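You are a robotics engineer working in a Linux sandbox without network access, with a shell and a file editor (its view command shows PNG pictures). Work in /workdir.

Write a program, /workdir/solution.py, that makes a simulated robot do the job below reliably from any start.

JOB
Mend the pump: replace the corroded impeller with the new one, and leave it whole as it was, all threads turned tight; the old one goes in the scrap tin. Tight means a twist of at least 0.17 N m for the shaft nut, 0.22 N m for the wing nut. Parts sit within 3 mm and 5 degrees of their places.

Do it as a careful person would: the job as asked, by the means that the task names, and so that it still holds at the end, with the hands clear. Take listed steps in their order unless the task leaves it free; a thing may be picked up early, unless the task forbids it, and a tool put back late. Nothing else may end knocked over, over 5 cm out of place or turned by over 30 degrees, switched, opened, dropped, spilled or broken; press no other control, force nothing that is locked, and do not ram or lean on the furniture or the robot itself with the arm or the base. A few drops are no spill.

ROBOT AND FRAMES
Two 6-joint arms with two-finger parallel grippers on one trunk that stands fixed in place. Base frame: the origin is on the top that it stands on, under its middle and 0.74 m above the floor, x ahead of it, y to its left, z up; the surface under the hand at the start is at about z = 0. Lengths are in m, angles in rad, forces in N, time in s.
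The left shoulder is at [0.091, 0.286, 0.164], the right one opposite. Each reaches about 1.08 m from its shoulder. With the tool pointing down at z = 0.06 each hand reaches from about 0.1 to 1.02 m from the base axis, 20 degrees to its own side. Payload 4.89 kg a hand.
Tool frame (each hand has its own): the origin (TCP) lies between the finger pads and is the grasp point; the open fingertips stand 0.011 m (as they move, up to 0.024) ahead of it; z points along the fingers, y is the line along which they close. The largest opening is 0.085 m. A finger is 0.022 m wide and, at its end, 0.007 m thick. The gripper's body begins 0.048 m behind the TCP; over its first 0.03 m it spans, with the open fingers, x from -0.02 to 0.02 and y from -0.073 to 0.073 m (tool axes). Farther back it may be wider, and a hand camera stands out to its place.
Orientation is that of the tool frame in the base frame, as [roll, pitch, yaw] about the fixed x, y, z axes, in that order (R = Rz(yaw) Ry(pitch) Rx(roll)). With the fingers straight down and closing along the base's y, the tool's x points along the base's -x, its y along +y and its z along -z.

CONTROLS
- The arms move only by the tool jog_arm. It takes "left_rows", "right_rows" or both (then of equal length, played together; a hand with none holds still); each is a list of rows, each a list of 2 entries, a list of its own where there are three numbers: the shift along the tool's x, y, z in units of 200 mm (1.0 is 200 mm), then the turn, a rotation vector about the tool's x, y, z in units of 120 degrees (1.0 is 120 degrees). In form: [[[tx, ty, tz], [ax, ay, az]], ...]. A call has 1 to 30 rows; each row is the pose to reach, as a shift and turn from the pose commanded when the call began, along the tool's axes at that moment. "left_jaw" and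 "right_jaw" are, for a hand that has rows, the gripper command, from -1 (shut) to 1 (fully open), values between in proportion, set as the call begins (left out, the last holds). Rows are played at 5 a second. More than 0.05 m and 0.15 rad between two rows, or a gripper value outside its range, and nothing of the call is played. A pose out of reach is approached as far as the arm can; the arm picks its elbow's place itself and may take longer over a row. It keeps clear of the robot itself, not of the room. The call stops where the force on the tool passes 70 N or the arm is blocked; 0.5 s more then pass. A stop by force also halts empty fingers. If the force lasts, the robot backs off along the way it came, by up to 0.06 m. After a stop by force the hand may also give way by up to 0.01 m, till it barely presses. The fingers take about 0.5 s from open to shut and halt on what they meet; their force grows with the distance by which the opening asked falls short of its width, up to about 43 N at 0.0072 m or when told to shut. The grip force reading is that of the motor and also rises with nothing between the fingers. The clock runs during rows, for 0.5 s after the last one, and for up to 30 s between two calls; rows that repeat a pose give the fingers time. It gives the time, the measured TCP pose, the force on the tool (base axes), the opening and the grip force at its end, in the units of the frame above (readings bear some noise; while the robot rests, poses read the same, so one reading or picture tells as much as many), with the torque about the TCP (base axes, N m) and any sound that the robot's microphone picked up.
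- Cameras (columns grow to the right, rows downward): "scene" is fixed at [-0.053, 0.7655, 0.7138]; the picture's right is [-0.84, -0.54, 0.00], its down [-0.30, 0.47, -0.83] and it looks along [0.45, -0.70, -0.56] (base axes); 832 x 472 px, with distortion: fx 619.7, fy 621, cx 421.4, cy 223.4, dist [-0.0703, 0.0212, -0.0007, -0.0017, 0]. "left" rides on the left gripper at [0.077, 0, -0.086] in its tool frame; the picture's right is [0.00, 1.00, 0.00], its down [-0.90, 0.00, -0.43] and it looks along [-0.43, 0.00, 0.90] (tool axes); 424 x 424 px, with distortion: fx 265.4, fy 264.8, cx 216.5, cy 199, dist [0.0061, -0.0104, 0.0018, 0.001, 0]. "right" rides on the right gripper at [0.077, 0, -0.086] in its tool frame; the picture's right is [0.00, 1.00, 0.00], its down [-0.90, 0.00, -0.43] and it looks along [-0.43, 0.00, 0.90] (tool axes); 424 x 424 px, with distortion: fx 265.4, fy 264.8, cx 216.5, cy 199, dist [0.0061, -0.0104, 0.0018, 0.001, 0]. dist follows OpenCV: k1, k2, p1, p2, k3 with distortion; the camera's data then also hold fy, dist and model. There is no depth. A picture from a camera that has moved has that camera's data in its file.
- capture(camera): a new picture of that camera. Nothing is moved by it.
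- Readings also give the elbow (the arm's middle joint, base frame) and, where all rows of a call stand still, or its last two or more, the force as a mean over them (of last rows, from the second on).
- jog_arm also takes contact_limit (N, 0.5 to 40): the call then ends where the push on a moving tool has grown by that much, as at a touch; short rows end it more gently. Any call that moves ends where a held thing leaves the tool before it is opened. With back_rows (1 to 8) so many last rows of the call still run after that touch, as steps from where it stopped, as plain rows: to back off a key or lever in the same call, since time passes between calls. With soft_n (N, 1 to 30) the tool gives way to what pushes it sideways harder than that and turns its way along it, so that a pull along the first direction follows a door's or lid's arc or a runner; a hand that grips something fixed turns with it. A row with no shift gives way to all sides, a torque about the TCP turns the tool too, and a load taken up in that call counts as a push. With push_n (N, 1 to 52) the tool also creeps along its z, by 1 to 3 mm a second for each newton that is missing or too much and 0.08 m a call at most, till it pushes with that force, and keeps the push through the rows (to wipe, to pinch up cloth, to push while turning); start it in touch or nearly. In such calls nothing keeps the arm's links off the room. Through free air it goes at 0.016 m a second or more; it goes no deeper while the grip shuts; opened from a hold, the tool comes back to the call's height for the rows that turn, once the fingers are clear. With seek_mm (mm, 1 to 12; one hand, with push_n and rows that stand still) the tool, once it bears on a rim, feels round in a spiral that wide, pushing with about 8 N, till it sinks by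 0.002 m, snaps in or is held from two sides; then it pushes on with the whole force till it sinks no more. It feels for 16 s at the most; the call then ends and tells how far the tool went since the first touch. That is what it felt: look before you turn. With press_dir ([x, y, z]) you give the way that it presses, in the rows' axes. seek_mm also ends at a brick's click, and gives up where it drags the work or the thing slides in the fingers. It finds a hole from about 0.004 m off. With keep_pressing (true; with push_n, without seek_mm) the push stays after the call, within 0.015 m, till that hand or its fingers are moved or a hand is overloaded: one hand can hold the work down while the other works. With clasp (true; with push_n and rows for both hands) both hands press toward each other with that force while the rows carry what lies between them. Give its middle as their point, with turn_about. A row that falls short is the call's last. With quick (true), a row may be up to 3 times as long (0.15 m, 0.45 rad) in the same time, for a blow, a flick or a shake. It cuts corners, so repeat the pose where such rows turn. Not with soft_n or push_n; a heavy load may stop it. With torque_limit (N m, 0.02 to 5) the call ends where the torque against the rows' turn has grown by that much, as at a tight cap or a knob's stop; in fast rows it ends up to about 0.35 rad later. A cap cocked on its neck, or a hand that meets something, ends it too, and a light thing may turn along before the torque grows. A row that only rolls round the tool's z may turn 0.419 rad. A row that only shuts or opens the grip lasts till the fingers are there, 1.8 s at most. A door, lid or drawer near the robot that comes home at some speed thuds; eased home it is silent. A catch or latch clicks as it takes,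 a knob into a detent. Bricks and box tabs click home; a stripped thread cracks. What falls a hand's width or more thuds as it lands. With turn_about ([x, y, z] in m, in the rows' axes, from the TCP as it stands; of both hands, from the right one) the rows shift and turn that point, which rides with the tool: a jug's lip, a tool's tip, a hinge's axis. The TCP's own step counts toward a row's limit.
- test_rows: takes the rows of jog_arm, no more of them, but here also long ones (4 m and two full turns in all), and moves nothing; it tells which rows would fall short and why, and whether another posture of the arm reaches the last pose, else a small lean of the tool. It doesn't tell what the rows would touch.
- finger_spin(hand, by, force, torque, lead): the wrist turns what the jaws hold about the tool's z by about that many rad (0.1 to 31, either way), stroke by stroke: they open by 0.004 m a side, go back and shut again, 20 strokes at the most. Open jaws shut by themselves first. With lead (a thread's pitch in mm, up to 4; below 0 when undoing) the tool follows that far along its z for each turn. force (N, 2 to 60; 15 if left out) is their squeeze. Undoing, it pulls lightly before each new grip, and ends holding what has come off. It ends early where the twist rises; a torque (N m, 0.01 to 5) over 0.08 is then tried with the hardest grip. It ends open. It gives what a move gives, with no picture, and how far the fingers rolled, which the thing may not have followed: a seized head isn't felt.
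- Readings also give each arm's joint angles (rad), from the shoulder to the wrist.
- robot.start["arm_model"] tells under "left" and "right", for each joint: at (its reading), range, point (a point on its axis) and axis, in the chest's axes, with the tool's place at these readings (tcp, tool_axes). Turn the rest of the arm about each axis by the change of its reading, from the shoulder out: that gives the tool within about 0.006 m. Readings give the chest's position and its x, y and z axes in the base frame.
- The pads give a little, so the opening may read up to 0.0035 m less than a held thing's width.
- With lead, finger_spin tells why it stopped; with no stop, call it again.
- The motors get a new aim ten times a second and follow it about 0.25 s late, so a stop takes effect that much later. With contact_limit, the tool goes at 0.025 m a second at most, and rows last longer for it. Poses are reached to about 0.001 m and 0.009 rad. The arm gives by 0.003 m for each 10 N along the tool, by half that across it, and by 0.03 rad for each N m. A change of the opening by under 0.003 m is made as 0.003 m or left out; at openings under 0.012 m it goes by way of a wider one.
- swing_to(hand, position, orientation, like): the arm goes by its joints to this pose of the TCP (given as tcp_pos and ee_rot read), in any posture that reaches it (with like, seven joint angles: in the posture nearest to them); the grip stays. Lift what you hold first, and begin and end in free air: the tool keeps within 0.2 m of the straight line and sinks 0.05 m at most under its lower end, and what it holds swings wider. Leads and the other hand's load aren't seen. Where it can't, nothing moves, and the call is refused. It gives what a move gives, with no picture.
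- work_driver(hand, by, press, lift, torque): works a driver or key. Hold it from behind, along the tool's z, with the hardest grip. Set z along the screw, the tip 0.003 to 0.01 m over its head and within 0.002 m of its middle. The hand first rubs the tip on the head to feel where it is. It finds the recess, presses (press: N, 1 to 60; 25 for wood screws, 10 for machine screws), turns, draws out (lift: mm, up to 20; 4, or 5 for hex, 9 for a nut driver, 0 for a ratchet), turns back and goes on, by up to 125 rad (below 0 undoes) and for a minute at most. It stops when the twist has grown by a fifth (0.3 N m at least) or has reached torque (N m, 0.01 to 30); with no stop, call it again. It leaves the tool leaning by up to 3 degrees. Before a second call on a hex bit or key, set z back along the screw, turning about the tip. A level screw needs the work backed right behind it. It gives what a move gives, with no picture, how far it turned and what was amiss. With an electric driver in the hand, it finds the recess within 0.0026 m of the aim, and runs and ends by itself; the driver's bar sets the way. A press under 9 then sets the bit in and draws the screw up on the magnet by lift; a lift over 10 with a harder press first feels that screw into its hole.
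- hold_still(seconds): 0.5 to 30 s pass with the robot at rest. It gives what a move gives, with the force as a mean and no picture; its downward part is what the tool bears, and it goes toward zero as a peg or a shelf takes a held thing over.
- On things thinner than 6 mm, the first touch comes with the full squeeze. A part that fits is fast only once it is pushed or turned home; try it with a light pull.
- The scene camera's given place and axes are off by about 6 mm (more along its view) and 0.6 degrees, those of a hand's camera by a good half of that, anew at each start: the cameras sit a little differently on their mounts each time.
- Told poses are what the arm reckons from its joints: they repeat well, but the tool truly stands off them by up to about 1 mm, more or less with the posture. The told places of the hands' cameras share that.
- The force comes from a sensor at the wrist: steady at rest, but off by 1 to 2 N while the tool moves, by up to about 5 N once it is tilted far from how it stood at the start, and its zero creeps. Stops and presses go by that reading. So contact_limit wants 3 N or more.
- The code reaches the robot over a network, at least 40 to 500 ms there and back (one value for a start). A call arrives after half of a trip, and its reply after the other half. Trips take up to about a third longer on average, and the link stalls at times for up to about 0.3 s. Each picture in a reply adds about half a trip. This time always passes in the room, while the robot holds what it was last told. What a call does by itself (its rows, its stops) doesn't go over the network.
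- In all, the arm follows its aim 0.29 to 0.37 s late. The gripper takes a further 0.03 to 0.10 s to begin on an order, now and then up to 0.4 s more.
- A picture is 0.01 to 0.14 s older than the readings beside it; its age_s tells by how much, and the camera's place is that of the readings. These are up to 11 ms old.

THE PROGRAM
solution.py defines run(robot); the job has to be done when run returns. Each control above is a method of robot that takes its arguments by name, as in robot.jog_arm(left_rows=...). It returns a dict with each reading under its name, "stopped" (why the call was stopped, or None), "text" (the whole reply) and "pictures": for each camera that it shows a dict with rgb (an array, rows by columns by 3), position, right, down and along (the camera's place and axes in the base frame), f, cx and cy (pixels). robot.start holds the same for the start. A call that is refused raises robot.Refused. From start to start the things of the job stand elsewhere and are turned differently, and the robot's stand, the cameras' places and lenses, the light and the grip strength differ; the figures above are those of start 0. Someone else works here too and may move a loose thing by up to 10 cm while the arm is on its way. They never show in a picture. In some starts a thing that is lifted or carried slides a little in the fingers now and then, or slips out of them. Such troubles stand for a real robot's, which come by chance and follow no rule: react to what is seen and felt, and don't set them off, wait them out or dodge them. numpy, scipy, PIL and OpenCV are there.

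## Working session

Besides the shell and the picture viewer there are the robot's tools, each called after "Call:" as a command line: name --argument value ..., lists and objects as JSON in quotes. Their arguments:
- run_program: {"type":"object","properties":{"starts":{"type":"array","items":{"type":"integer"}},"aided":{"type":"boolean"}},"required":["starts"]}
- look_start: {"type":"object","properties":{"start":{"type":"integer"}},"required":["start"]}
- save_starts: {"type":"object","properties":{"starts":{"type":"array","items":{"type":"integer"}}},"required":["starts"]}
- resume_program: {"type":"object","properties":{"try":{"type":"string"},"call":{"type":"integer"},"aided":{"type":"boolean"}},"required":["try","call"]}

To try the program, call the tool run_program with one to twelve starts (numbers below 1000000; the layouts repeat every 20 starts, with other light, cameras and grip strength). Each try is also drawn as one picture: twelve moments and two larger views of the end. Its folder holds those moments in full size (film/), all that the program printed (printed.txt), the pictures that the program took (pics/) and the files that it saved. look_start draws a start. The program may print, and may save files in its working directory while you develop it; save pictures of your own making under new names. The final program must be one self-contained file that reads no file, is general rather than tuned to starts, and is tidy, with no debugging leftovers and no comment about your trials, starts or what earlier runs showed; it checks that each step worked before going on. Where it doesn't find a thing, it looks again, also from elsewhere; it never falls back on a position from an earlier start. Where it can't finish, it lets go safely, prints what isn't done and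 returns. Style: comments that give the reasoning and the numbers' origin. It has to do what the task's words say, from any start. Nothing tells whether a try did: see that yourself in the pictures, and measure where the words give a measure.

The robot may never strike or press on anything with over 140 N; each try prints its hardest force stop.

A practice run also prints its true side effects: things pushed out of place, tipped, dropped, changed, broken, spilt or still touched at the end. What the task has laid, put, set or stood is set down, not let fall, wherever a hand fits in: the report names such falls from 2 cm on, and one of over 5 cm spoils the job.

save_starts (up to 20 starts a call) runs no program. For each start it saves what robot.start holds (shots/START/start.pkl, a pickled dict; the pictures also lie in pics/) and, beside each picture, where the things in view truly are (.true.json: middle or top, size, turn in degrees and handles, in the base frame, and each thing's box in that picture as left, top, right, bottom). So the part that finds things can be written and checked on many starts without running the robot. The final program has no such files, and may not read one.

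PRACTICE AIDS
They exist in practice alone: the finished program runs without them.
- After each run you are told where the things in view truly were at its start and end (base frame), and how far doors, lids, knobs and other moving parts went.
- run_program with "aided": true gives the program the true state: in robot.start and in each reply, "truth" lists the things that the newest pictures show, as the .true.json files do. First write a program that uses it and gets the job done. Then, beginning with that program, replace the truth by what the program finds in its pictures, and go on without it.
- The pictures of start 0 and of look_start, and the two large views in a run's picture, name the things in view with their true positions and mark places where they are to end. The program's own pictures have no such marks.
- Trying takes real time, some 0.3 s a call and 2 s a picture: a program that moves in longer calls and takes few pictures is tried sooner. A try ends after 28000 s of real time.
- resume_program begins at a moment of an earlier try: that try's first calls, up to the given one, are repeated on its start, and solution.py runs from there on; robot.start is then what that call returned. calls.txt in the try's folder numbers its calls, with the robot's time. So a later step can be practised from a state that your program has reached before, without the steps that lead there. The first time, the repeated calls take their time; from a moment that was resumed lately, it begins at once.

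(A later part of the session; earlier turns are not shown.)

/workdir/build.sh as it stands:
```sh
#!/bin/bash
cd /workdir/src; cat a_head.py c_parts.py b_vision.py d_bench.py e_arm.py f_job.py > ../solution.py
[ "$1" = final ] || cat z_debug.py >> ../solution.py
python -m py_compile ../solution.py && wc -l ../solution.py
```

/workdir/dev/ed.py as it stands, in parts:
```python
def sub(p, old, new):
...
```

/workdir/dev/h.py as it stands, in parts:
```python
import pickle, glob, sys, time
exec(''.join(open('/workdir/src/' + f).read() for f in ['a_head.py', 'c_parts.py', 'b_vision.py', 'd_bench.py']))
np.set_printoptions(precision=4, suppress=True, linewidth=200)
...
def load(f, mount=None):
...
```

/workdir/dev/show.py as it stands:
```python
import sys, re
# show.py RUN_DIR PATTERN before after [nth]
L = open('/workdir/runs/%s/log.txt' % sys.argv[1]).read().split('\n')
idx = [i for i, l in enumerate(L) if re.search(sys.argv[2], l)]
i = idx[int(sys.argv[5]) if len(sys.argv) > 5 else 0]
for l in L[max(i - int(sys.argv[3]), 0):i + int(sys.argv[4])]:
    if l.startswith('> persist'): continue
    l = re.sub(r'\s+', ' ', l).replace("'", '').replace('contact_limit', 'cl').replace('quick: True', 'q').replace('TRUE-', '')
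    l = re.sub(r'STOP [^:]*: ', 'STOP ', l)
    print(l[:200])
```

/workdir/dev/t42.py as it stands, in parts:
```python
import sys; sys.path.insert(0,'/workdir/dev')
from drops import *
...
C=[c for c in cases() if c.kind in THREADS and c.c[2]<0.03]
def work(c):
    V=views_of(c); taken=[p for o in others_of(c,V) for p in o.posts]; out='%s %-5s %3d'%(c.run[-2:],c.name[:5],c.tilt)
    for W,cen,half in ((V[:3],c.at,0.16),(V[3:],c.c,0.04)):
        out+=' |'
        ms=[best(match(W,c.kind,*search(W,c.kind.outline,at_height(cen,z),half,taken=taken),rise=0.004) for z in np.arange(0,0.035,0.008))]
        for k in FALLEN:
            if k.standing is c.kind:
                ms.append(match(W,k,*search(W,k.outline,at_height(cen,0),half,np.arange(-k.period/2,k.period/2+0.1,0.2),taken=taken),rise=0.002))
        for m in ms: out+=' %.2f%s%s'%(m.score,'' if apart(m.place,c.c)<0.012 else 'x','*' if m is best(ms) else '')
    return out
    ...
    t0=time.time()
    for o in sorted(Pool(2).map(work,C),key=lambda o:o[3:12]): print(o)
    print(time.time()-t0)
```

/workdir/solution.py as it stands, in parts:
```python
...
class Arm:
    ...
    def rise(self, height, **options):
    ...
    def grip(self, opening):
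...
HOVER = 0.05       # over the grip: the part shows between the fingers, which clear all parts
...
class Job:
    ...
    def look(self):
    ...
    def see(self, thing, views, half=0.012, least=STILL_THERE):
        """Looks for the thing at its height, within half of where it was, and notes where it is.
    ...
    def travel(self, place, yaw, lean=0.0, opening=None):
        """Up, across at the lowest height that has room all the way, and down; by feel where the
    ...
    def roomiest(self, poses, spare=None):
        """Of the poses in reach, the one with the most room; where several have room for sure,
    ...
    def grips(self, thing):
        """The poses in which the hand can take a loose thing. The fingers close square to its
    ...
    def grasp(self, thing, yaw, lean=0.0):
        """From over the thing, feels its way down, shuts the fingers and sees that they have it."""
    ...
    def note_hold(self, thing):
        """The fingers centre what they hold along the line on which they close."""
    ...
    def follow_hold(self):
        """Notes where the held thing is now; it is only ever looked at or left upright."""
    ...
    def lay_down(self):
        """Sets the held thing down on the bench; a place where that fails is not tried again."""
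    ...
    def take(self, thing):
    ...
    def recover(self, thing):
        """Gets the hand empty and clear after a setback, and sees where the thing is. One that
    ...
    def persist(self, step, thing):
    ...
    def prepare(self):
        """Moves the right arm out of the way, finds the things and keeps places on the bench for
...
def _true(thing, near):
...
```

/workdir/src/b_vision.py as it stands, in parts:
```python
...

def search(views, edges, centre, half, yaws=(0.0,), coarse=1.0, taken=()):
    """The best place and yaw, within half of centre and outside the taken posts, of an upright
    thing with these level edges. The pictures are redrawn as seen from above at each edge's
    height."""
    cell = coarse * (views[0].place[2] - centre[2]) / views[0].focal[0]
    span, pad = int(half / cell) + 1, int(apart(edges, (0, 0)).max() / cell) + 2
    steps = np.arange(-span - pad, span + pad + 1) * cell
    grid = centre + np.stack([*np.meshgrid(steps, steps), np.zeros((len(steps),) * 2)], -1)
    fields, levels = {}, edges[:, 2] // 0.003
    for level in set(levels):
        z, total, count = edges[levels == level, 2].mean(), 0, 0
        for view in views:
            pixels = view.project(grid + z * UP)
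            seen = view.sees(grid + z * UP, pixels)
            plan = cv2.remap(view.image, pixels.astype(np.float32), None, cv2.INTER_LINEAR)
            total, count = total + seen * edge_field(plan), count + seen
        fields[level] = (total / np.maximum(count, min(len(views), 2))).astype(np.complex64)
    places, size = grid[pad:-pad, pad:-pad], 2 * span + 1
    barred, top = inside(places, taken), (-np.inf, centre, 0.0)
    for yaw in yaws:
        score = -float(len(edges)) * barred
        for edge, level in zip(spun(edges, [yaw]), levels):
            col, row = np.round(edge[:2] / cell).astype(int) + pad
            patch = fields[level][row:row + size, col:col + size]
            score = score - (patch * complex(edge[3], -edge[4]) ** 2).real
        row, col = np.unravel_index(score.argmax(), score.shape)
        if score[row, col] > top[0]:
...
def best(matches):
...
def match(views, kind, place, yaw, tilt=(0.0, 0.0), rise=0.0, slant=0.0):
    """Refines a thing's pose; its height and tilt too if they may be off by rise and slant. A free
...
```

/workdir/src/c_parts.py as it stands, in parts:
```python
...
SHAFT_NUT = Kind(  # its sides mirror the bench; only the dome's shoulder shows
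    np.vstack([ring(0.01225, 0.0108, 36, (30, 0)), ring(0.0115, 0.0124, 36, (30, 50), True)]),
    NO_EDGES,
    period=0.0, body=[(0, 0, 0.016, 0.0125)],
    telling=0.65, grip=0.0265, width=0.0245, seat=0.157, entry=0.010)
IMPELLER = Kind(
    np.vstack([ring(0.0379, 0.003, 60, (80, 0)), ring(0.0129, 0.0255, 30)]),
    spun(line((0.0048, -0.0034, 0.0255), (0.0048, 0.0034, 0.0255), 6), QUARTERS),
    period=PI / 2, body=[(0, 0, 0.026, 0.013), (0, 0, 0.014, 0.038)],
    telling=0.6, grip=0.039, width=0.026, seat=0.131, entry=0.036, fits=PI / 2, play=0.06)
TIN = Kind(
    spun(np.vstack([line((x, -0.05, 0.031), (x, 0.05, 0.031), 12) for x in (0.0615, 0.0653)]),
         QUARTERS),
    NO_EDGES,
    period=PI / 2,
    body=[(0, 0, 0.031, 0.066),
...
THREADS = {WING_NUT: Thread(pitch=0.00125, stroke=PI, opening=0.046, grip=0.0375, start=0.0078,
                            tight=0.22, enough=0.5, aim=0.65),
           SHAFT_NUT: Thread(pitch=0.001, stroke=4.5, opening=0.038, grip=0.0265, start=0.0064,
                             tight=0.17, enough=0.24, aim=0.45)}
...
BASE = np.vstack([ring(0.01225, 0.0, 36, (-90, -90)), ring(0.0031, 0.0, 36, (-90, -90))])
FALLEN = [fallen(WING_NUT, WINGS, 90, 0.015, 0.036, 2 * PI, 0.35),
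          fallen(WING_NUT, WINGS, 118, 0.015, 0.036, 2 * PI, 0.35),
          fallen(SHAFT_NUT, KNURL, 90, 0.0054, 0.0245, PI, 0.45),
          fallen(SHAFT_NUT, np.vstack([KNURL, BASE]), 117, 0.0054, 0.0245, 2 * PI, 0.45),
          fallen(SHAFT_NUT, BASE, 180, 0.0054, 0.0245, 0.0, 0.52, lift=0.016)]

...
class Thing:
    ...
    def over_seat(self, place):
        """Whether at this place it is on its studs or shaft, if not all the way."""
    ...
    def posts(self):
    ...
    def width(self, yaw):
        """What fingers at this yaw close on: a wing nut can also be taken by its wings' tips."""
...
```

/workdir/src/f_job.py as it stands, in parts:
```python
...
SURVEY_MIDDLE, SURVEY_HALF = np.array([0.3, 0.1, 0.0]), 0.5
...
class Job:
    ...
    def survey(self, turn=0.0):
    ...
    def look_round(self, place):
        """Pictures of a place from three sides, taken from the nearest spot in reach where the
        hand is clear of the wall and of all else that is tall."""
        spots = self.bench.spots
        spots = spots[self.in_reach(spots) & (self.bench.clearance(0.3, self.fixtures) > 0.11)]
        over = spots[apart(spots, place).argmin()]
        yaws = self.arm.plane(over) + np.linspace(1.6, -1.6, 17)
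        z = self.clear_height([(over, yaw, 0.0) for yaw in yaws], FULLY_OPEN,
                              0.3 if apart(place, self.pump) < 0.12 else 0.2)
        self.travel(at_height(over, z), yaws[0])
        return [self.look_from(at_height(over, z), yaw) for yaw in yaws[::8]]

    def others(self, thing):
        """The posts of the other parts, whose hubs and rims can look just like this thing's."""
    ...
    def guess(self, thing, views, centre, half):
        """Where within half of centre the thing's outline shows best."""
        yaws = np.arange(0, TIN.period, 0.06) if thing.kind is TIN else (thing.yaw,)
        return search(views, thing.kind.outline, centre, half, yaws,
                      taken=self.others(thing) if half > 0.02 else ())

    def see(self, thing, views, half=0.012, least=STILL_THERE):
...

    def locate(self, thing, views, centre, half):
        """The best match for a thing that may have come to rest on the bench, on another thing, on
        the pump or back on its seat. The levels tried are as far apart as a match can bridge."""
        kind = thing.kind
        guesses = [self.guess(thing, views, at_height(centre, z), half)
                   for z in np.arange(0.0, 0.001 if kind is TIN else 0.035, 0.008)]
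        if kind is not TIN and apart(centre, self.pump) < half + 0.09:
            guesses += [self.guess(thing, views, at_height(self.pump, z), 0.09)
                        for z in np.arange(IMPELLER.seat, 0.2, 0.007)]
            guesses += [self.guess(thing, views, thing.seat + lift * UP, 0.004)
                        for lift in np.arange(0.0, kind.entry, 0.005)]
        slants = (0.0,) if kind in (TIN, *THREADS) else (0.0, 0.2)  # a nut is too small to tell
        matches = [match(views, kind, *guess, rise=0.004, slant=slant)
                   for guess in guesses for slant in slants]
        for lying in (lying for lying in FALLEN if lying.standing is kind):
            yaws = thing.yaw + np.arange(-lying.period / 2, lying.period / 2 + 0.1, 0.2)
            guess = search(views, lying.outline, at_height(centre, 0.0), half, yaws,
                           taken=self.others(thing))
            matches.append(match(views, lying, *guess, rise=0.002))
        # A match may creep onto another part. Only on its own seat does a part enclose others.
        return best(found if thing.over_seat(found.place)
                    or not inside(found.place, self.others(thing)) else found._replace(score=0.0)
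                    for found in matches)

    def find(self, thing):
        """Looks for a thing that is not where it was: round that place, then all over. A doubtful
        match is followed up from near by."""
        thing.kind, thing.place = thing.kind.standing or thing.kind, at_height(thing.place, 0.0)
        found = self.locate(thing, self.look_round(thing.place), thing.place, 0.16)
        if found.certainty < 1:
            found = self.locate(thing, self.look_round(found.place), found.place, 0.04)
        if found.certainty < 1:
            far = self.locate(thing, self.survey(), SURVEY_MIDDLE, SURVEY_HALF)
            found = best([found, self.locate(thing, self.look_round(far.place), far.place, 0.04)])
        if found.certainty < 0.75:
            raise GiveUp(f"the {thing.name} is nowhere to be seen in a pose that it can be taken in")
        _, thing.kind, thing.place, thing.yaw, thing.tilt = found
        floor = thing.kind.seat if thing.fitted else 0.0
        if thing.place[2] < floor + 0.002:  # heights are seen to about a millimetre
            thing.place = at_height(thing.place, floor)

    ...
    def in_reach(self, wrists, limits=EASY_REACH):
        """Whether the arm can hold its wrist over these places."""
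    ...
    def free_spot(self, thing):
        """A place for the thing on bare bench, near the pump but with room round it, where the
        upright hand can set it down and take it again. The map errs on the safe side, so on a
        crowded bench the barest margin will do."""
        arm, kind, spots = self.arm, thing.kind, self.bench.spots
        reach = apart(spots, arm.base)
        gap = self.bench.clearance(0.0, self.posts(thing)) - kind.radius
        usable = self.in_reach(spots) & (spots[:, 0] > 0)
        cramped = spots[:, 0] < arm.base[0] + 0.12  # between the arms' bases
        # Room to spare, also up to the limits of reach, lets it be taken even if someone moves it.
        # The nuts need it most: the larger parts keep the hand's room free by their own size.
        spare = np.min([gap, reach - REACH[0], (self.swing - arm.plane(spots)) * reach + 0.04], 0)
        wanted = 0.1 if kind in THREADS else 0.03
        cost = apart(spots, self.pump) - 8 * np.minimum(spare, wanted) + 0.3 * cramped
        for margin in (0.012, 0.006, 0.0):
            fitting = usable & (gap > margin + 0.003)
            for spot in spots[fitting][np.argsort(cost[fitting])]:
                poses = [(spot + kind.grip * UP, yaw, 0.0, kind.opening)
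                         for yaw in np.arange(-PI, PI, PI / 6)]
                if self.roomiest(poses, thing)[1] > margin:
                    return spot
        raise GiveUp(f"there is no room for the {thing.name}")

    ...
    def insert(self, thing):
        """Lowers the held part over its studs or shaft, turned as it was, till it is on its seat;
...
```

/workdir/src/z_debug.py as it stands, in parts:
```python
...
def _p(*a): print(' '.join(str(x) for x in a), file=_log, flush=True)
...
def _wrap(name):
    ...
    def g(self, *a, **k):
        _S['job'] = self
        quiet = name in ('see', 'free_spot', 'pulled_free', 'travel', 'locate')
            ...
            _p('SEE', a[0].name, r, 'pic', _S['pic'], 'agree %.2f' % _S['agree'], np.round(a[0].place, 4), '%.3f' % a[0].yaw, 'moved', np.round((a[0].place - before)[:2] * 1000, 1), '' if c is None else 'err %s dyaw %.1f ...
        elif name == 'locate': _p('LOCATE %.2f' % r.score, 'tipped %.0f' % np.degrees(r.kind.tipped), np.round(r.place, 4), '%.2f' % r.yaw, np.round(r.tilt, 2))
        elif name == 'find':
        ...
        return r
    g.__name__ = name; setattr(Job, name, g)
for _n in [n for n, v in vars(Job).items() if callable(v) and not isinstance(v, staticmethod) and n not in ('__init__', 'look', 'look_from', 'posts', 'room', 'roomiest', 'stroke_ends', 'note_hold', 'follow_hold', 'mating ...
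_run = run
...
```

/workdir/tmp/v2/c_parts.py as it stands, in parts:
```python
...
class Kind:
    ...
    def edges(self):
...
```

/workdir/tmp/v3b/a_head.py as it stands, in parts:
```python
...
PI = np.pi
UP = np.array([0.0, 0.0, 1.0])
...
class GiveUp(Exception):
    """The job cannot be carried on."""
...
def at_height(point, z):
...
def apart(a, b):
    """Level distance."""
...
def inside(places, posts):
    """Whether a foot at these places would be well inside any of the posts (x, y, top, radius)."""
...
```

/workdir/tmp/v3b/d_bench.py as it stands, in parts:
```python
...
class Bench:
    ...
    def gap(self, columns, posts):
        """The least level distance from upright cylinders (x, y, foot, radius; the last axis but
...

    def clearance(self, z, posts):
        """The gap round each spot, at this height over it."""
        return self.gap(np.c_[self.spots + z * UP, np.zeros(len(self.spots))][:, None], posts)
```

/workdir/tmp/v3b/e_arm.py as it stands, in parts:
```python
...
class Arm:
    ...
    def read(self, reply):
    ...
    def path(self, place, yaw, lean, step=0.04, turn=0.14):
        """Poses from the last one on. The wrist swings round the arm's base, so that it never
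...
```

```bash
cd /workdir; sed -i 's/^def work(c):/def work(i):\n    c=C[i]/; s/map(work,C)/map(work,range(len(C)))/' dev/t42.py; OMP_NUM_THREADS=1 python dev/t42.py
```

```text
41 shaft   0 | 0.89* 0.21 0.40 0.47 | 0.92* 0.22 0.34 0.51
41 shaft   0 | 0.88* 0.37x 0.37 0.60x | 0.88* 0.23 0.36 0.47
42 shaft   0 | 0.85* 0.23 0.45 0.66x | 0.79* 0.21 0.37 0.48
42 shaft   0 | 0.94* 0.22 0.43 0.64x | 0.93* 0.24 0.35 0.49
49 shaft   0 | 0.91* 0.18 0.37 0.47 | 0.93* 0.23 0.38 0.54
49 shaft   0 | 0.92* 0.18 0.39 0.73x | 0.92* 0.24 0.34 0.54
41 shaft  90 | 0.60 0.52* 0.35 0.40 | 0.53 0.63* 0.37 0.35
40 wing    0 | 0.32 0.41* 0.32 | 0.38* 0.34 0.28
40 wing    0 | 0.38* 0.30x 0.30x | 0.43* 0.29 0.20
41 wing    0 | 0.40* 0.35 0.28 | 0.48* 0.30 0.24
42 wing    0 | 0.33* 0.32 0.26 | 0.38* 0.23 0.24
42 wing    0 | 0.37* 0.32 0.19 | 0.42* 0.23 0.25
42 wing    0 | 0.24x 0.31x* 0.27x | 0.45* 0.17 0.17
42 wing    0 | 0.29x* 0.31x 0.29x | 0.50* 0.24 0.18
43 wing    0 | 0.34* 0.35 0.27 | 0.45* 0.32 0.18
44 wing    0 | 0.33* 0.29 0.27 | 0.44* 0.26 0.26
47 wing    0 | 0.29* 0.29x 0.25x | 0.38* 0.24 0.20
47 wing    0 | 0.31* 0.31 0.33 | 0.43* 0.31 0.27
47 wing    0 | 0.31* 0.34x 0.27x | 0.39* 0.24 0.23
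49 wing    0 | 0.24 0.35* 0.30 | 0.42* 0.31 0.27
49 wing    0 | 0.30* 0.37 0.27 | 0.45* 0.35 0.30
49 wing    0 | 0.35* 0.39 0.34 | 0.42* 0.26 0.23
49 wing    0 | 0.24x 0.49x* 0.32x | 0.41* 0.33 0.29
53 wing    0 | 0.28* 0.29 0.24 | 0.38* 0.29 0.27
53 wing    0 | 0.30* 0.35x 0.24x | 0.41* 0.30 0.25
56 wing    0 | 0.35* 0.31 0.29 | 0.45* 0.27 0.22
57 wing    0 | 0.35* 0.32 0.27 | 0.48* 0.27 0.22
57 wing    0 | 0.31* 0.31 0.22x | 0.37* 0.31 0.27
57 wing    0 | 0.29x 0.40x* 0.32x | 0.45* 0.32x 0.29x
57 wing    0 | 0.22x 0.41x* 0.33x | 0.39* 0.34x 0.31x
57 wing    0 | 0.26x 0.35x* 0.29x | 0.50* 0.30 0.20
44 wing   90 | 0.32* 0.37 0.33 | 0.15 0.52* 0.32
49 wing   90 | 0.17x 0.64* 0.40 | 0.20x 0.61* 0.53
50 wing   90 | 0.17x 0.45* 0.33 | 0.16 0.40* 0.30
41 wing  118 | 0.18x 0.42 0.54* | 0.14 0.48 0.59*
42 wing  118 | 0.17x 0.40 0.49* | 0.11 0.44 0.58*
44 wing  118 | 0.18x 0.27x* 0.26x | 0.14x 0.45 0.54*
49 wing  118 | 0.26x 0.56 0.58* | 0.18 0.44 0.53*
53 wing  118 | 0.21 0.38 0.48* | 0.17x 0.47 0.59*
53.496965408325195
```

```bash
cd /workdir; cat > dev/e13.py <<'E'
import sys; sys.path.insert(0,'/workdir/dev')
from ed import sub
sub('b_vision.py', '''yaws=(0.0,), coarse=1.0, taken=()):
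    """The best place and yaw, within half of centre and outside the taken posts, of an upright
    thing with these level edges. The pictures are redrawn as seen from above at each edge's
    height."""''', '''yaws=(0.0,), coarse=1.0, taken=lambda places: False):
    """The best place and yaw, within half of centre and not taken, of a thing with these roughly
    level edges. The pictures are redrawn as seen from above at each edge's height."""''')
sub('b_vision.py', 'barred, top = inside(places, taken), ', 'barred, top = taken(places), ')
sub('d_bench.py', '''    def clearance(self, z, posts):
        """The gap round each spot, at this height over it."""
        return self.gap(np.c_[self.spots + z * UP, np.zeros(len(self.spots))][:, None], posts)
''', '''    def clearance(self, places, posts):
        """The gap round each of the places."""
        return self.gap((places @ np.eye(3, 4))[..., None, :], posts)
''')
sub('f_job.py', '''        spots = spots[self.in_reach(spots) & (self.bench.clearance(0.3, self.fixtures) > 0.11)]
''', '''        gap = self.bench.clearance(spots + 0.3 * UP, self.fixtures)
        spots = spots[self.in_reach(spots) & (gap > 0.11)]
''')
sub('f_job.py', 'self.bench.clearance(0.0, self.posts(thing))', 'self.bench.clearance(spots, self.posts(thing))')
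sub('f_job.py', '''        return search(views, thing.kind.outline, centre, half, yaws,
                      taken=self.others(thing) if half > 0.02 else ())
''', '''        return search(views, thing.kind.outline, centre, half, yaws,
                      taken=lambda places: half > 0.02 and inside(places, self.others(thing)))
''')
s = open('/workdir/src/f_job.py').read()
a, b = s.index('    def locate(self'), s.index('        floor = thing.kind.seat if thing.fitted')
sub('f_job.py', s[a:b], '''    def match_standing(self, thing, views, centre, half):
        """The best match for a thing that may have come to rest on the bench, on another thing, on
        the pump or back on its seat. The levels tried are as far apart as a match can bridge."""
        kind = thing.kind
        guesses = [self.guess(thing, views, at_height(centre, z), half)
                   for z in np.arange(0.0, 0.001 if kind is TIN else 0.035, 0.008)]
        if kind is not TIN and apart(centre, self.pump) < half + 0.09:
            guesses += [self.guess(thing, views, at_height(self.pump, z), 0.09)
                        for z in np.arange(IMPELLER.seat, 0.2, 0.007)]
            guesses += [self.guess(thing, views, thing.seat + lift * UP, 0.004)
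                        for lift in np.arange(0.0, kind.entry, 0.005)]
        slants = (0.0,) if kind in (TIN, *THREADS) else (0.0, 0.2)  # a nut is too small to tell
        matches = [match(views, kind, *guess, rise=0.004, slant=slant)
                   for guess in guesses for slant in slants]
        # A match may creep onto another part. Only on its own seat does a part enclose others.
        return best(found if thing.over_seat(found.place)
                    or not inside(found.place, self.others(thing)) else found._replace(score=0.0)
                    for found in matches)

    def match_fallen(self, nut, kind, views, centre, half):
        """The best match for a nut that lies on bare bench. Of two directions that look alike, the
        one nearer to the last known is taken."""
        yaws = nut.yaw + np.arange(-kind.period / 2, kind.period / 2 + 0.1, 0.2)
        guess = search(views, kind.outline, at_height(centre, 0.0), half, yaws,
                       taken=lambda places: self.bench.clearance(places, self.others(nut)) < 0.005)
        return match(views, kind, *guess, rise=0.002)

    def locate(self, thing, *scene):
        """A match for each way in which the thing may lie, the likeliest first."""
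        matches = [self.match_fallen(thing, kind, *scene)
                   for kind in FALLEN if kind.standing is thing.kind]
        matches.append(self.match_standing(thing, *scene))
        return sorted(matches, key=lambda found: -found.certainty)

    def leads(self, thing):
        yield from self.locate(thing, self.look_round(thing.place), thing.place, 0.16)
        yield from self.locate(thing, self.survey(), SURVEY_MIDDLE, SURVEY_HALF)

    def find(self, thing):
        """Looks for a thing that is not where it was: round that place, then all over. Each lead
        is followed up from near by, till one is certain."""
        thing.kind, thing.place = thing.kind.standing or thing.kind, at_height(thing.place, 0.0)
        matches = []
        for lead in self.leads(thing):
            if all(apart(lead.place, found.place) > 0.01 for found in matches):
                matches.append(self.locate(thing, self.look_round(lead.place), lead.place, 0.04)[0])
                if matches[-1].certainty >= 1:
                    break
        found = best(matches)
        if found.certainty < 0.75:
            raise GiveUp(f"the {thing.name} is nowhere to be seen lying so that it can be taken")
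        _, thing.kind, thing.place, thing.yaw, thing.tilt = found
''')
sub('c_parts.py', '90, 0.015, 0.036, 2 * PI, 0.35', '90, 0.015, 0.036, 2 * PI, 0.39')
sub('c_parts.py', '118, 0.015, 0.036, 2 * PI, 0.35', '118, 0.015, 0.036, 2 * PI, 0.39')
sub('z_debug.py', """elif name == 'locate': _p('LOCATE %.2f' % r.score, 'tipped %.0f' % np.degrees(r.kind.tipped), np.round(r.place, 4), '%.2f' % r.yaw, np.round(r.tilt, 2))""", """elif name == 'locate': _p('LOCATE', ' | '.join('%.2f t%.0f %s %.2f' % (m.score, np.degrees(m.kind.tipped), np.round(m.place, 3), m.yaw) for m in r))""")
sub('z_debug.py', "'grips', 'still_held')", "'grips', 'still_held', 'leads', 'match_fallen', 'match_standing')")
E
python dev/e13.py && ./build.sh; cat > dev/t43.py <<'E'
import sys; sys.path.insert(0,'/workdir/dev')
from h import *
V=[load('020_start106/%d'%n) for n in (293,295,297)]
for k in FALLEN[2:]:
    m=match(V,k,*search(V,k.outline,np.array([0.62,0.47,0]),0.04,np.arange(-k.period/2,k.period/2+0.1,0.2)),rise=0.002); print(k.tipped,m.score,m.place,len(k.outline))
print(inside(np.zeros((2,2,3)),[]))
E
python dev/t43.py; grep -n 'clearance' dev/*.py | head
```

```text
1516 ../solution.py
1.5707963267948966 0.25373564143306176 [0.6227 0.4715 0.0011] 87
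2.0420352248333655 0.27773052493254213 [0.6214 0.4721 0.001 ] 159
3.141592653589793 0.9434223375976799 [ 0.6231  0.4712 -0.0013] 72
False
dev/e13.py:10:sub('d_bench.py', '''    def clearance(self, z, posts):
dev/e13.py:13:''', '''    def clearance(self, places, posts):
dev/e13.py:17:sub('f_job.py', '''        spots = spots[self.in_reach(spots) & (self.bench.clearance(0.3, self.fixtures) > 0.11)]
dev/e13.py:18:''', '''        gap = self.bench.clearance(spots + 0.3 * UP, self.fixtures)
dev/e13.py:21:sub('f_job.py', 'self.bench.clearance(0.0, self.posts(thing))', 'self.bench.clearance(spots, self.posts(thing))')
dev/e13.py:53:                       taken=lambda places: self.bench.clearance(places, self.others(nut)) < 0.005)
dev/prep.py:36:        ok = job.in_reach(job.bench.spots).reshape(105, 130); im[(top == 0) & ~ok] = 200; im[(top == 0) & ok & (job.bench.clearance(0.3, job.fixtures).reshape(105, 130) <= 0.11)] = (200, 255, 255)
```

```bash
cd /workdir; sed -i 's/0.0, 0.52, lift=0.016)/0.0, 0.52, lift=0.015)/' src/c_parts.py; sed -i 's/job.bench.clearance(0.3, job.fixtures)/job.bench.clearance(job.bench.spots + 0.3 * UP, job.fixtures)/' dev/prep.py; cat > dev/x_tip.py <<'E'

# ---- experiment: tip the nuts over; the program has to find them and stand them up
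CYCLES = 6
def mend(job):
    parts, old, new = job.prepare(); arm = job.arm
    for part in parts: job.persist(job.take_off, part)
    rng = np.random.default_rng(int(job.arm.eye[0] * 1e7) + int(job.pump[0] * 1e6))
    def again(nut): job.take(nut); job.lay_down()
    def tip(nut):
        poses = [p for p in job.grips(nut) if p[2] > 0.5 and (nut.kind is SHAFT_NUT or nut.width(p[1]) > 0.03)]
        pose, room = job.roomiest(poses, nut)
        if room < 0: return
        job.travel(pose[0] + HOVER * UP, *pose[1:]); job.see(nut, [job.look()]); job.grasp(nut, *pose[1:3]); job.note_hold(nut); arm.rise(HOVER)
        spot = nut.place + np.r_[rng.uniform(-0.03, 0.03, 2), 0.035 + rng.uniform(0, 0.06)]
        pose, room = job.roomiest([(spot, yaw, -0.9, 0.06) for yaw in arm.yaw + rng.uniform(-3, 3, 6)])
        job.travel(*pose[:3]); _p('DROP', nut.name, 'from', np.round(arm.tcp, 3))
        arm.grip(0.06); job.follow_hold(); job.held = None; arm.rise(HOVER)
    for k in range(CYCLES):
        nut = parts[5] if k % 2 == 0 else parts[k // 2 % 3]
        try: tip(nut)
        except Setback: pass
        job.recover(nut); job.persist(again, nut)
        _p('CYCLE done', nut.name, _true(nut, nut.place)[1])
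Job.mend = mend
E
./build.sh; cat dev/x_tip.py >> solution.py
```

```text
1516 ../solution.py
```

Call:
run_program --starts '[6,13]' --aided true

```text
start 6: the program ran to its end; ended at 1233 s after 560 calls; force stops 0; side effects: none; picture: runs/021_start6/film.png
truly, at the start (base frame, m): new impeller middle [0.316, -0.064, 0.013], turned 142.0 degrees; diffuser plate middle [0.29, 0.1, 0.162], turned -90.0 degrees; pump cover middle [0.304, 0.1, 0.181], turned -90.0 degrees; shaft nut middle [0.29, 0.1, 0.165], turned -90.0 degrees; wing nut middle [0.364, 0.1, 0.174], turned -90.0 degrees; wing nut middle [0.253, 0.164, 0.174], turned -90.0 degrees; wing nut middle [0.253, 0.036, 0.174], turned -90.0 degrees; scrap tin top [0.28, -0.245, 0.004], turned -90.0 degrees; leaflet middle [0.544, -0.056, 0.133], turned -101.0 degrees
truly, at the end (base frame, m): new impeller middle [0.316, -0.064, 0.013], turned 142.0 degrees; diffuser plate middle [0.49, 0.26, 0.014], turned -90.0 degrees; pump cover middle [0.345, 0.3, 0.026], turned -90.0 degrees; shaft nut middle [0.197, -0.064, 0.008], turned -76.0 degrees; wing nut middle [0.49, 0.431, 0.011], turned 58.0 degrees; wing nut middle [0.61, 0.37, 0.011], turned 59.0 degrees; wing nut middle [0.399, 0.54, 0.011], turned 43.0 degrees; scrap tin middle [0.28, -0.245, 0.015], turned -90.0 degrees
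Stopped: the shaft nut has fallen over. Not done: finding the things.
t 1232.7 calls 560

start 13: the program ran to its end; ended at 1368 s after 703 calls; force stops 0; side effects: none; picture: runs/021_start13/film.png
truly, at the start (base frame, m): new impeller middle [0.329, -0.003, 0.013], turned -165.0 degrees; diffuser plate middle [0.29, 0.15, 0.162], turned -90.0 degrees; pump cover middle [0.304, 0.15, 0.181], turned -90.0 degrees; shaft nut middle [0.29, 0.15, 0.165], turned -90.0 degrees; wing nut middle [0.364, 0.15, 0.174], turned -90.0 degrees; wing nut middle [0.253, 0.214, 0.174], turned -90.0 degrees; wing nut middle [0.253, 0.086, 0.174], turned -90.0 degrees; scrap tin top [0.202, -0.138, 0.004], turned 89.0 degrees; leaflet middle [0.538, -0.07, 0.133], turned -99.0 degrees
truly, at the end (base frame, m): new impeller middle [0.329, -0.003, 0.013], turned -165.0 degrees; diffuser plate middle [0.461, 0.229, 0.014], turned -105.0 degrees; pump cover middle [0.365, 0.35, 0.026], turned -90.0 degrees; shaft nut middle [0.621, 0.469, 0.008], turned 138.0 degrees; wing nut middle [0.55, 0.38, 0.011], turned -174.0 degrees; wing nut middle [0.49, 0.5, 0.011], turned 73.0 degrees; wing nut middle [0.621, 0.26, 0.011], turned 19.0 degrees; corroded impeller middle [0.29, 0.15, 0.144], turned -90.0 degrees; scrap tin top [0.202, -0.138, 0.004], turned 89.0 degrees
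Stopped: the shaft nut has fallen over. Not done: finding the things.
t 1368.0 calls 703
```

```bash
cd /workdir; cat > dev/tips.py <<'E'
import re, glob, sys
for f in sorted(glob.glob('/workdir/runs/%s*/log.txt' % sys.argv[1])):
    print(f.split('/')[-2]); n = 0; on = False
    for l in open(f):
        m = re.match(r'#(\d+)', l)
        if m: n = int(m[1])
        l = re.sub(r'\s+', ' ', l).strip()
        if l.startswith('DROP'): print(' #%d' % n, l); on = True
        elif not on: continue
        elif l.startswith('!!') and 'fallen over' not in l: print('   #%d ' % n + l[:100])
        elif l.startswith('LOCATE') and len(sys.argv) > 2: print('      ', re.sub(r' \[.*?\] \S+', '', l))
        elif l.startswith('FOUND'): print('   #%d' % n, re.sub(r'\[-?0\. -?0\. ?\] fitted False ', '', l))
        elif l.startswith('> grasp'): print('      grasp', ' '.join(l.split()[-2:]))
        elif l.startswith('CYCLE'): print('   done tilt', re.search(r"'tilt': (\d+)", l)[1])
E
python dev/tips.py 021 v
```

```text
021_start13
 #231 DROP shaft nut from [0.598 0.508 0.051]
       LOCATE 0.55 t90 | 0.35 t117 | 0.46 t0 | 0.35 t180
       LOCATE 0.56 t90 | 0.50 t0 | 0.34 t117 | 0.33 t180
   #250 FOUND <shaft nut [0.5791 0.5238 0. ] 2.352> [ 0. -0.] fitted False tipped 90 err [-1.9 1.8 3. ] tilt 90
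      grasp -0.7800 -0.6000
       LOCATE 0.91 t0 | 0.53 t180 | 0.33 t117 | 0.21 t90
       LOCATE 0.91 t0 | 0.53 t180 | 0.35 t117 | 0.24 t90
   #284 FOUND <shaft nut [0.6183 0.4908 0. ] 2.362> tipped 0 err [-0.7 -0.2 0. ] tilt 0
      grasp -1.3031 0.0000
   done tilt 0
      grasp -0.4020 0.6000
 #308 DROP wing nut 1 from [0.532 0.384 0.039]
       LOCATE 0.58 t90 | 0.43 t118 | 0.19 t0
       LOCATE 0.57 t90 | 0.45 t118 | 0.15 t0
   #327 FOUND <wing nut 1 [0.5312 0.3863 0. ] 4.541> tipped 90 err [1.2 4.3 5. ] tilt 90
      grasp 1.4183 -0.6000
       LOCATE 0.44 t0 | 0.25 t90 | 0.22 t118
       LOCATE 0.45 t0 | 0.26 t90 | 0.23 t118
   #359 FOUND <wing nut 1 [0.5519 0.3754 0. ] 0.094> tipped 0 err [-0.1 0.4 0. ] tilt 0
      grasp 0.0968 0.0000
   done tilt 0
      grasp 0.0059 0.6000
 #383 DROP shaft nut from [0.631 0.492 0.04 ]
       LOCATE 0.95 t180 | 0.96 t0 | 0.23 t90 | 0.23 t117
       LOCATE 0.95 t180 | 0.97 t0 | 0.26 t117 | 0.26 t90
   #402 FOUND <shaft nut [0.6292 0.4941 0. ] 1.113> tipped 180 err [0.2 0.1 0. ] tilt 180
      grasp -2.0282 -0.6000
       LOCATE 0.96 t180 | 0.97 t0 | 0.26 t90 | 0.25 t117
       LOCATE 0.95 t180 | 0.96 t0 | 0.25 t117 | 0.24 t90
   #435 FOUND <shaft nut [0.6217 0.4726 0. ] 1.633> tipped 180 err [ 0.7 -0.4 0. ] tilt 180
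      grasp -1.7702 -0.6000
       LOCATE 0.95 t180 | 0.96 t0 | 0.23 t117 | 0.23 t90
       LOCATE 0.96 t180 | 0.97 t0 | 0.25 t117 | 0.20 t90
   #468 FOUND <shaft nut [0.6213 0.468 0. ] 1.632> tipped 180 err [0.3 0. 0. ] tilt 180
      grasp -1.7711 -0.6000
       LOCATE 0.95 t180 | 0.97 t0 | 0.26 t117 | 0.23 t90
       LOCATE 0.96 t180 | 0.98 t0 | 0.29 t117 | 0.24 t90
   #501 FOUND <shaft nut [0.6226 0.4717 0. ] 1.635> tipped 180 err [0.6 0.7 0. ] tilt 180
      grasp -1.7685 -0.6000
       LOCATE 0.95 t180 | 0.97 t0 | 0.24 t117 | 0.20 t90
       LOCATE 0.95 t180 | 0.96 t0 | 0.27 t117 | 0.18 t90
   #534 FOUND <shaft nut [0.6277 0.4706 0. ] 1.632> tipped 180 err [-0.3 -0.4 0. ] tilt 180
      grasp -1.7712 -0.6000
       LOCATE 0.94 t180 | 0.96 t0 | 0.29 t117 | 0.27 t90
       LOCATE 0.96 t180 | 0.98 t0 | 0.29 t117 | 0.19 t90
   #567 FOUND <shaft nut [0.621 0.4704 0. ] 1.633> tipped 180 err [-0. 0.4 0. ] tilt 180
      grasp -1.7704 -0.6000
       LOCATE 0.95 t180 | 0.96 t0 | 0.27 t117 | 0.20 t90
       LOCATE 0.96 t180 | 0.97 t0 | 0.25 t90 | 0.24 t117
   #600 FOUND <shaft nut [0.6221 0.469 0. ] 1.633> tipped 180 err [0.1 0. 0. ] tilt 180
      grasp -1.7703 -0.6000
   #608 !! Setback: stopped in row 5 (left hand): the held thing left the tool; the commanded pose is now th
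       LOCATE 0.95 t180 | 0.96 t0 | 0.31 t117 | 0.26 t90
       LOCATE 0.95 t180 | 0.96 t0 | 0.27 t117 | 0.25 t90
   #625 FOUND <shaft nut [0.6272 0.4661 0. ] 1.633> tipped 180 err [0.2 0.1 0. ] tilt 180
      grasp -1.7703 -0.6000
       LOCATE 0.95 t180 | 0.97 t0 | 0.24 t117 | 0.18 t90
       LOCATE 0.96 t180 | 0.98 t0 | 0.26 t117 | 0.22 t90
   #658 FOUND <shaft nut [0.6216 0.4734 0. ] 1.635> tipped 180 err [-0.4 0.4 0. ] tilt 180
      grasp -1.7682 -0.6000
   #668 !! Setback: stopped in row 17 (left hand): the held thing left the tool; the commanded pose is now t
       LOCATE 0.95 t180 | 0.96 t0 | 0.22 t90 | 0.22 t117
       LOCATE 0.95 t180 | 0.97 t0 | 0.26 t117 | 0.23 t90
   #686 FOUND <shaft nut [0.6215 0.4708 0. ] 1.635> tipped 180 err [ 0.5 -0.2 0. ] tilt 180
      grasp -1.7682 -0.6000
021_start6
 #230 DROP shaft nut from [0.599 0.495 0.088]
       LOCATE 0.97 t180 | 0.98 t0 | 0.37 t117 | 0.20 t90
       LOCATE 0.95 t180 | 0.95 t0 | 0.26 t90 | 0.26 t117
   #249 FOUND <shaft nut [0.5752 0.5233 0. ] 2.300> tipped 180 err [1.2 0.3 0. ] tilt 180
      grasp -1.1030 -0.6000
       LOCATE 0.97 t180 | 0.98 t0 | 0.24 t90 | 0.23 t117
       LOCATE 0.97 t180 | 0.98 t0 | 0.26 t117 | 0.25 t90
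   #283 FOUND <shaft nut [ 0.197 -0.0665 0. ] -2.413> tipped 180 err [-0. -0.5 0. ] tilt 180
      grasp 0.7281 0.0000
       LOCATE 0.97 t180 | 0.98 t0 | 0.26 t117 | 0.26 t90
       LOCATE 0.96 t180 | 0.98 t0 | 0.24 t117 | 0.19 t90
   #315 FOUND <shaft nut [ 0.1836 -0.0769 0. ] -2.408> tipped 180 err [-0.4 -0.9 0. ] tilt 180
      grasp 0.2099 -0.6000
       LOCATE 0.96 t180 | 0.98 t0 | 0.23 t90 | 0.21 t117
       LOCATE 0.96 t180 | 0.98 t0 | 0.28 t117 | 0.25 t90
   #348 FOUND <shaft nut [ 0.1977 -0.0686 0. ] -2.409> tipped 180 err [-0.3 -0.6 0. ] tilt 180
      grasp 0.4708 0.0000
       LOCATE 0.96 t180 | 0.98 t0 | 0.25 t117 | 0.23 t90
       LOCATE 0.97 t180 | 0.98 t0 | 0.25 t117 | 0.25 t90
   #380 FOUND <shaft nut [ 0.1841 -0.0773 0. ] -2.409> tipped 180 err [ 0.1 -1.3 0. ] tilt 180
      grasp 0.2091 -0.6000
       LOCATE 0.96 t180 | 0.98 t0 | 0.22 t117 | 0.21 t90
       LOCATE 0.96 t180 | 0.98 t0 | 0.25 t117 | 0.24 t90
   #413 FOUND <shaft nut [ 0.1933 -0.0668 0. ] -2.410> tipped 180 err [ 0.3 -0.8 0. ] tilt 180
      grasp -1.1012 0.0000
       LOCATE 0.96 t180 | 0.98 t0 | 0.28 t117 | 0.20 t90
       LOCATE 0.97 t180 | 0.98 t0 | 0.26 t117 | 0.19 t90
   #444 FOUND <shaft nut [ 0.1787 -0.0739 0. ] -1.361> tipped 180 err [-0.3 -0.9 0. ] tilt 180
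      grasp -2.9320 0.0000
       LOCATE 0.96 t180 | 0.98 t0 | 0.28 t117 | 0.25 t90
       LOCATE 0.96 t180 | 0.98 t0 | 0.28 t117 | 0.19 t90
   #476 FOUND <shaft nut [ 0.1839 -0.0779 0. ] -2.410> tipped 180 err [-0.1 -0.9 0. ] tilt 180
      grasp 0.2079 -0.6000
       LOCATE 0.96 t180 | 0.98 t0 | 0.24 t117 | 0.23 t90
       LOCATE 0.97 t180 | 0.98 t0 | 0.26 t117 | 0.20 t90
   #509 FOUND <shaft nut [ 0.1972 -0.0709 0. ] -2.408> tipped 180 err [-0.8 -0.9 0. ] tilt 180
      grasp -3.9791 0.0000
       LOCATE 0.96 t180 | 0.98 t0 | 0.27 t117 | 0.25 t90
       LOCATE 0.96 t180 | 0.98 t0 | 0.27 t117 | 0.21 t90
   #542 FOUND <shaft nut [ 0.1842 -0.0769 0. ] -2.409> tipped 180 err [ 0.2 -0.9 0. ] tilt 180
      grasp 0.2091 -0.6000
```

```bash
cd /workdir; python dev/show.py 021_start13 '^#402 ' 22 52 | cut -c1-170; ls -l --time-style=full-iso runs/021_start13/{393,401,434,467}.pkl runs/021_start13/pics | head -8
```

```text
#385 t=813.6 l r3 {} [0.6305 0.4926 0.0902] y-1.951 F [-1.2 0.8 0.3] Tz -0.23 w 0.0607 g 0.0 
> recover <shaft nut [0.641 0.5181 0.0278] 1.113>
#386 t=815.2 l r3 {jaw: 0.76} [0.6305 0.4926 0.0902] y-1.951 F [-1.1 0.6 0.1] Tz -0.22 w 0.0748 g 0.1 
#387 t=817.0 l r5 {} [0.6307 0.4926 0.1396] y-1.951 F [-1. 0.1 0.7] Tz -0.18 w 0.0748 g 0.0 
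> find <shaft nut [0.641 0.5181 0.0278] 1.113>
> look_round [0.641 0.5181 0. ]
#388 t=818.4 l r3 {} [0.6301 0.4927 0.1995] y-1.951 F [-1.3 1. 0.3] Tz -0.26 w 0.0748 g 0.1 
#389 t=825.0 l r29 {q} [0.6197 0.5199 0.2 ] y2.015 F [-0.8 -0.9 0.1] Tz 0.0 w 0.0748 g 0.1 
#390 t=826.4 l r2 {q, jaw: 1.0} [0.6197 0.5199 0.1999] y2.015 F [-0.6 -0.6 -0.3] Tz 0.0 w 0.0852 g 0.0 
#391 t=826.4 capture m-c [-0.3 -0.1 -0.1]
#392 t=828.8 l r7 {q, jaw: 1.0} [0.6198 0.5199 0.1999] y0.411 F [-0.5 -0.1 0.1] Tz 0.0 w 0.0852 g 0.0 
#393 t=828.8 capture m-c [-0.2 -0.1 -0.1]
#394 t=831.2 l r7 {q, jaw: 1.0} [0.6199 0.5199 0.1997] y-1.187 F [-0.6 -1. 0.1] Tz 0.01 w 0.0852 g 0.0 
#395 t=831.2 capture m-c [-0.1 -0.1 -0.3]
LOCATE 0.95 t180 [ 0.629 0.494 -0.001] 1.11 | 0.96 t0 [0.629 0.494 0.003] 1.11 | 0.23 t90 [0.63 0.494 0.001] -0.15 | 0.23 t117 [ 0.629 0.495 -0.004] -1.61
> look_round [ 0.6292 0.494 -0.0009]
#396 t=836.9 l r12 {q} [0.6201 0.4904 0.1999] y1.962 F [0.2 0.8 0.6] Tz 0.0 w 0.0852 g 0.1 
#397 t=838.0 l r2 {q, jaw: 1.0} [0.6201 0.4905 0.1999] y1.961 F [0.1 0.8 0.5] Tz 0.0 w 0.0852 g 0.0 
#398 t=838.0 capture m-c [ 0.1 0.5 -0.1]
#399 t=840.5 l r7 {q, jaw: 1.0} [0.6198 0.4897 0.2001] y0.363 F [-0.3 -0.6 0.1] Tz 0.01 w 0.0852 g 0.0 
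#400 t=840.5 capture m-c [-0.2 -0.3 0.1]
#401 t=842.9 l r7 {q, jaw: 1.0} [0.6199 0.4896 0.2 ] y-1.240 F [-0.2 0.4 0.2] Tz 0.01 w 0.0852 g 0.0 
#402 t=842.9 capture m-c [-0.1 -0.4 0. ]
LOCATE 0.95 t180 [ 0.629 0.494 -0.001] 1.11 | 0.97 t0 [0.629 0.494 0.003] 1.11 | 0.26 t117 [ 0.63 0.494 -0.002] 1.46 | 0.26 t90 [0.63 0.494 0.001] -0.43
FOUND <shaft nut [0.6292 0.4941 0. ] 1.113> [-0. 0.] fitted False tipped 180 err [0.2 0.1 0. ] tilt 180
> pick_up <shaft nut [0.6292 0.4941 0. ] 1.113>
#403 t=846.2 l r10 {q, jaw: -0.09} [0.6243 0.4855 0.2005] y-2.026 F [-1.1 0.8 0.8] Tz -0.16 w 0.0379 g 0.1 
#404 t=848.1 l r5 {} [0.6258 0.4858 0.0772] y-2.027 F [-0.9 0.6 1.5] Tz -0.11 w 0.0379 g 0.1 
#405 t=848.1 capture m-c [ 0.5 -0.2 0.1]
SEE shaft nut True pic 405 agree 0.96 [0.6295 0.4938 0. ] 1.113 moved [ 0.2 -0.2] err [ 0.5 -0.2 0. ] dyaw 42.8 tilt 180
> grasp <shaft nut [0.6295 0.4938 0. ] 1.113> -2.0282 -0.6000
#406 t=849.5 l r2 {} [0.6257 0.4858 0.0772] y-2.026 F [-0.6 0.5 1.4] Tz -0.09 w 0.0379 g 0.0 
#407 t=852.7 l r12 {cl: 6} [0.6256 0.486 0.0272] y-2.026 F [-1. 0.3 1.8] Tz -0.11 w 0.0379 g 0.0 
#408 t=854.3 l r3 {jaw: -1.0} [0.6256 0.4859 0.0272] y-2.026 F [-0.7 0.2 1.9] Tz -0.12 w 0.0244 g 44.4 
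#409 t=854.3 capture m-c [0.1 0.1 0.1]
SEE shaft nut True pic 409 agree 0.83 [0.6293 0.4938 0. ] 1.113 moved [-0.1 -0. ] err [ 0.3 -0.2 0. ] dyaw 42.8 tilt 179
#410 t=856.4 l r5 {} [0.6253 0.4859 0.0774] y-2.026 F [-1.5 0.6 0.2] Tz -0.19 w 0.0244 g 45.2 IN-HAND [-8. -0.2 27.7] tilt 179 yaw 47
> stand_up <shaft nut [0.6293 0.4938 0. ] 1.113>
> lay_down
= free_spot [0.62 0.49 0. ]
#411 t=857.6 l r2 {} [0.6255 0.4859 0.0793] y-2.026 F [-2. 0.5 0.1] Tz -0.22 w 0.0244 g 44.8 IN-HAND [-8.1 -0.3 27.5] tilt 179 yaw 47
#412 t=861.8 l r17 {} [0.6197 0.5017 0.0797] y-1.508 F [-0.1 0.1 -0.7] Tz 0.06 w 0.0244 g 45.1 IN-HAND [ 7.6 0.2 36.9] tilt 111 yaw 71
> set_down [0.6192 0.5013 0.0296] 0.0000
#413 t=864.4 l r9 {cl: 4} [0.6195 0.5011 0.0413] y-1.508 F [ 0.4 -0.1 -0.3] Tz 0.03 w 0.0244 g 44.8 IN-HAND [ 7. -0.6 36.8] tilt 111 yaw 71
#414 t=867.4 l r15 {cl: 3} [0.6195 0.501 0.028 ] y-1.508 F [ 0.7 -0.5 0.7] Tz 0.0 w 0.0244 g 44.6 STOP the force on the tool changed by as muc IN-HAND [ 7.5 -0.6 37.3] ti
> let_go
#415 t=868.8 l r3 {jaw: -0.1} [0.6196 0.5009 0.0279] y-1.509 F [ 0.5 -0.5 0.8] Tz 0.01 w 0.0384 g 0.0 
#416 t=870.6 l r5 {} [0.6194 0.501 0.0776] y-1.509 F [ 0.5 0.9 -0.2] Tz 0.01 w 0.0384 g 0.0 
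#417 t=870.6 capture m-c [-0.1 -0. -0.4]
SEE shaft nut True pic 417 agree 0.54 [0.6247 0.4901 0. ] 1.633 moved [4.4 0.5] err [ 3.7 17.1 0. ] dyaw 43.6 tilt 180
> recover <shaft nut [0.6247 0.4901 0. ] 1.633>
#418 t=872.2 l r3 {jaw: 0.23} [0.6194 0.5011 0.0785] y-1.508 F [ 0.3 0.8 -0.6] Tz 0.0 w 0.0524 g 0.1 
#419 t=874.0 l r5 {} [0.6194 0.5014 0.1283] y-1.508 F [ 0. 0.5 -0.5] Tz 0.03 w 0.0524 g 0.0 
> find <shaft nut [0.6247 0.4901 0. ] 1.633>
> look_round [0.6247 0.4901 0. ]
#420 t=876.2 l r7 {} [0.6195 0.5014 0.3399] y-1.507 F [-0.1 -0.1 0. ] Tz 0.05 w 0.0524 g 0.0 
#421 t=880.6 l r18 {q} [0.62 0.4896 0.3401] y1.968 F [-0.6 0.5 1.2] Tz 0.01 w 0.0524 g 0.0 
#422 t=882.4 l r5 {} [0.6202 0.4906 0.2003] y1.966 F [-0.3 0. 0.1] Tz 0.0 w 0.0524 g 0.0 
#423 t=883.9 l r2 {q, jaw: 1.0} [0.6198 0.4895 0.2004] y1.966 F [-0.5 0.1 0.6] Tz 0.01 w 0.0852 g 0.1 
#424 t=883.9 capture m-c [-0.2 -0.5 0.4]
#425 t=886.4 l r7 {q, jaw: 1.0} [0.6201 0.49 0.2002] y0.363 F [0. 0.2 0.5] Tz 0.0 w 0.0852 g 0.0 
#426 t=886.4 capture m-c [0.1 0. 0.2]
#427 t=888.7 l r7 {q, jaw: 1.0} [0.6203 0.4899 0.2 ] y-1.241 F [-0.8 0.1 0.6] Tz 0.02 w 0.0852 g 0.0 
#428 t=888.7 capture m-c [ 0.3 -0.1 0. ]
LOCATE 0.96 t180 [ 0.622 0.473 -0. ] 1.63 | 0.97 t0 [0.622 0.473 0.004] 1.63 | 0.26 t90 [0.622 0.472 0.001] 2.45 | 0.25 t117 [ 0.622 0.472 -0.005] 2.56
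> look_round [ 0.6217 0.4726 -0.0004]
#429 t=894.5 l r12 {q} [0.6207 0.4697 0.1997] y1.927 F [-0.1 0.8 0.3] Tz 0.02 w 0.0852 g 0.0 
#430 t=895.7 l r2 {q, jaw: 1.0} [0.6207 0.4697 0.1997] y1.925 F [-0.1 0.6 0.1] Tz 0.02 w 0.0852 g 0.1 
#431 t=895.7 capture m-c [ 0.7 -0.3 -0.3]
#432 t=898.1 l r7 {q, jaw: 1.0} [0.6199 0.4698 0.2001] y0.328 F [-0.5 0.4 0.3] Tz 0.01 w 0.0852 g 0.1 
#433 t=898.1 capture m-c [-0.1 -0.2 0.1]
#434 t=900.5 l r7 {q, jaw: 1.0} [0.62 0.4698 0.1999] y-1.271 F [-1.4 0.5 0.6] Tz 0.01 w 0.0852 g 0.1 
#435 t=900.5 capture m-c [ 0. -0.2 -0.1]
-rw-r--r-- 1 agent agent 168000 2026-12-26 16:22:35.603557354 +0000 runs/021_start13/393.pkl

runs/021_start13/pics:
total 31324
-rw-r--r-- 1 agent agent    272 1970-01-01 00:00:00.000000000 +0000 000_left.json
-rw-r--r-- 1 agent agent 202457 1970-01-01 00:00:00.000000000 +0000 000_left.png
-rw-r--r-- 1 agent agent    274 1970-01-01 00:00:00.000000000 +0000 000_right.json
-rw-r--r-- 1 agent agent 284159 1970-01-01 00:00:00.000000000 +0000 000_right.pngls: cannot access 'runs/021_start13/401.pkl': No such file or directory
ls: cannot access 'runs/021_start13/434.pkl': No such file or directory
ls: cannot access 'runs/021_start13/467.pkl': No such file or directory
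```

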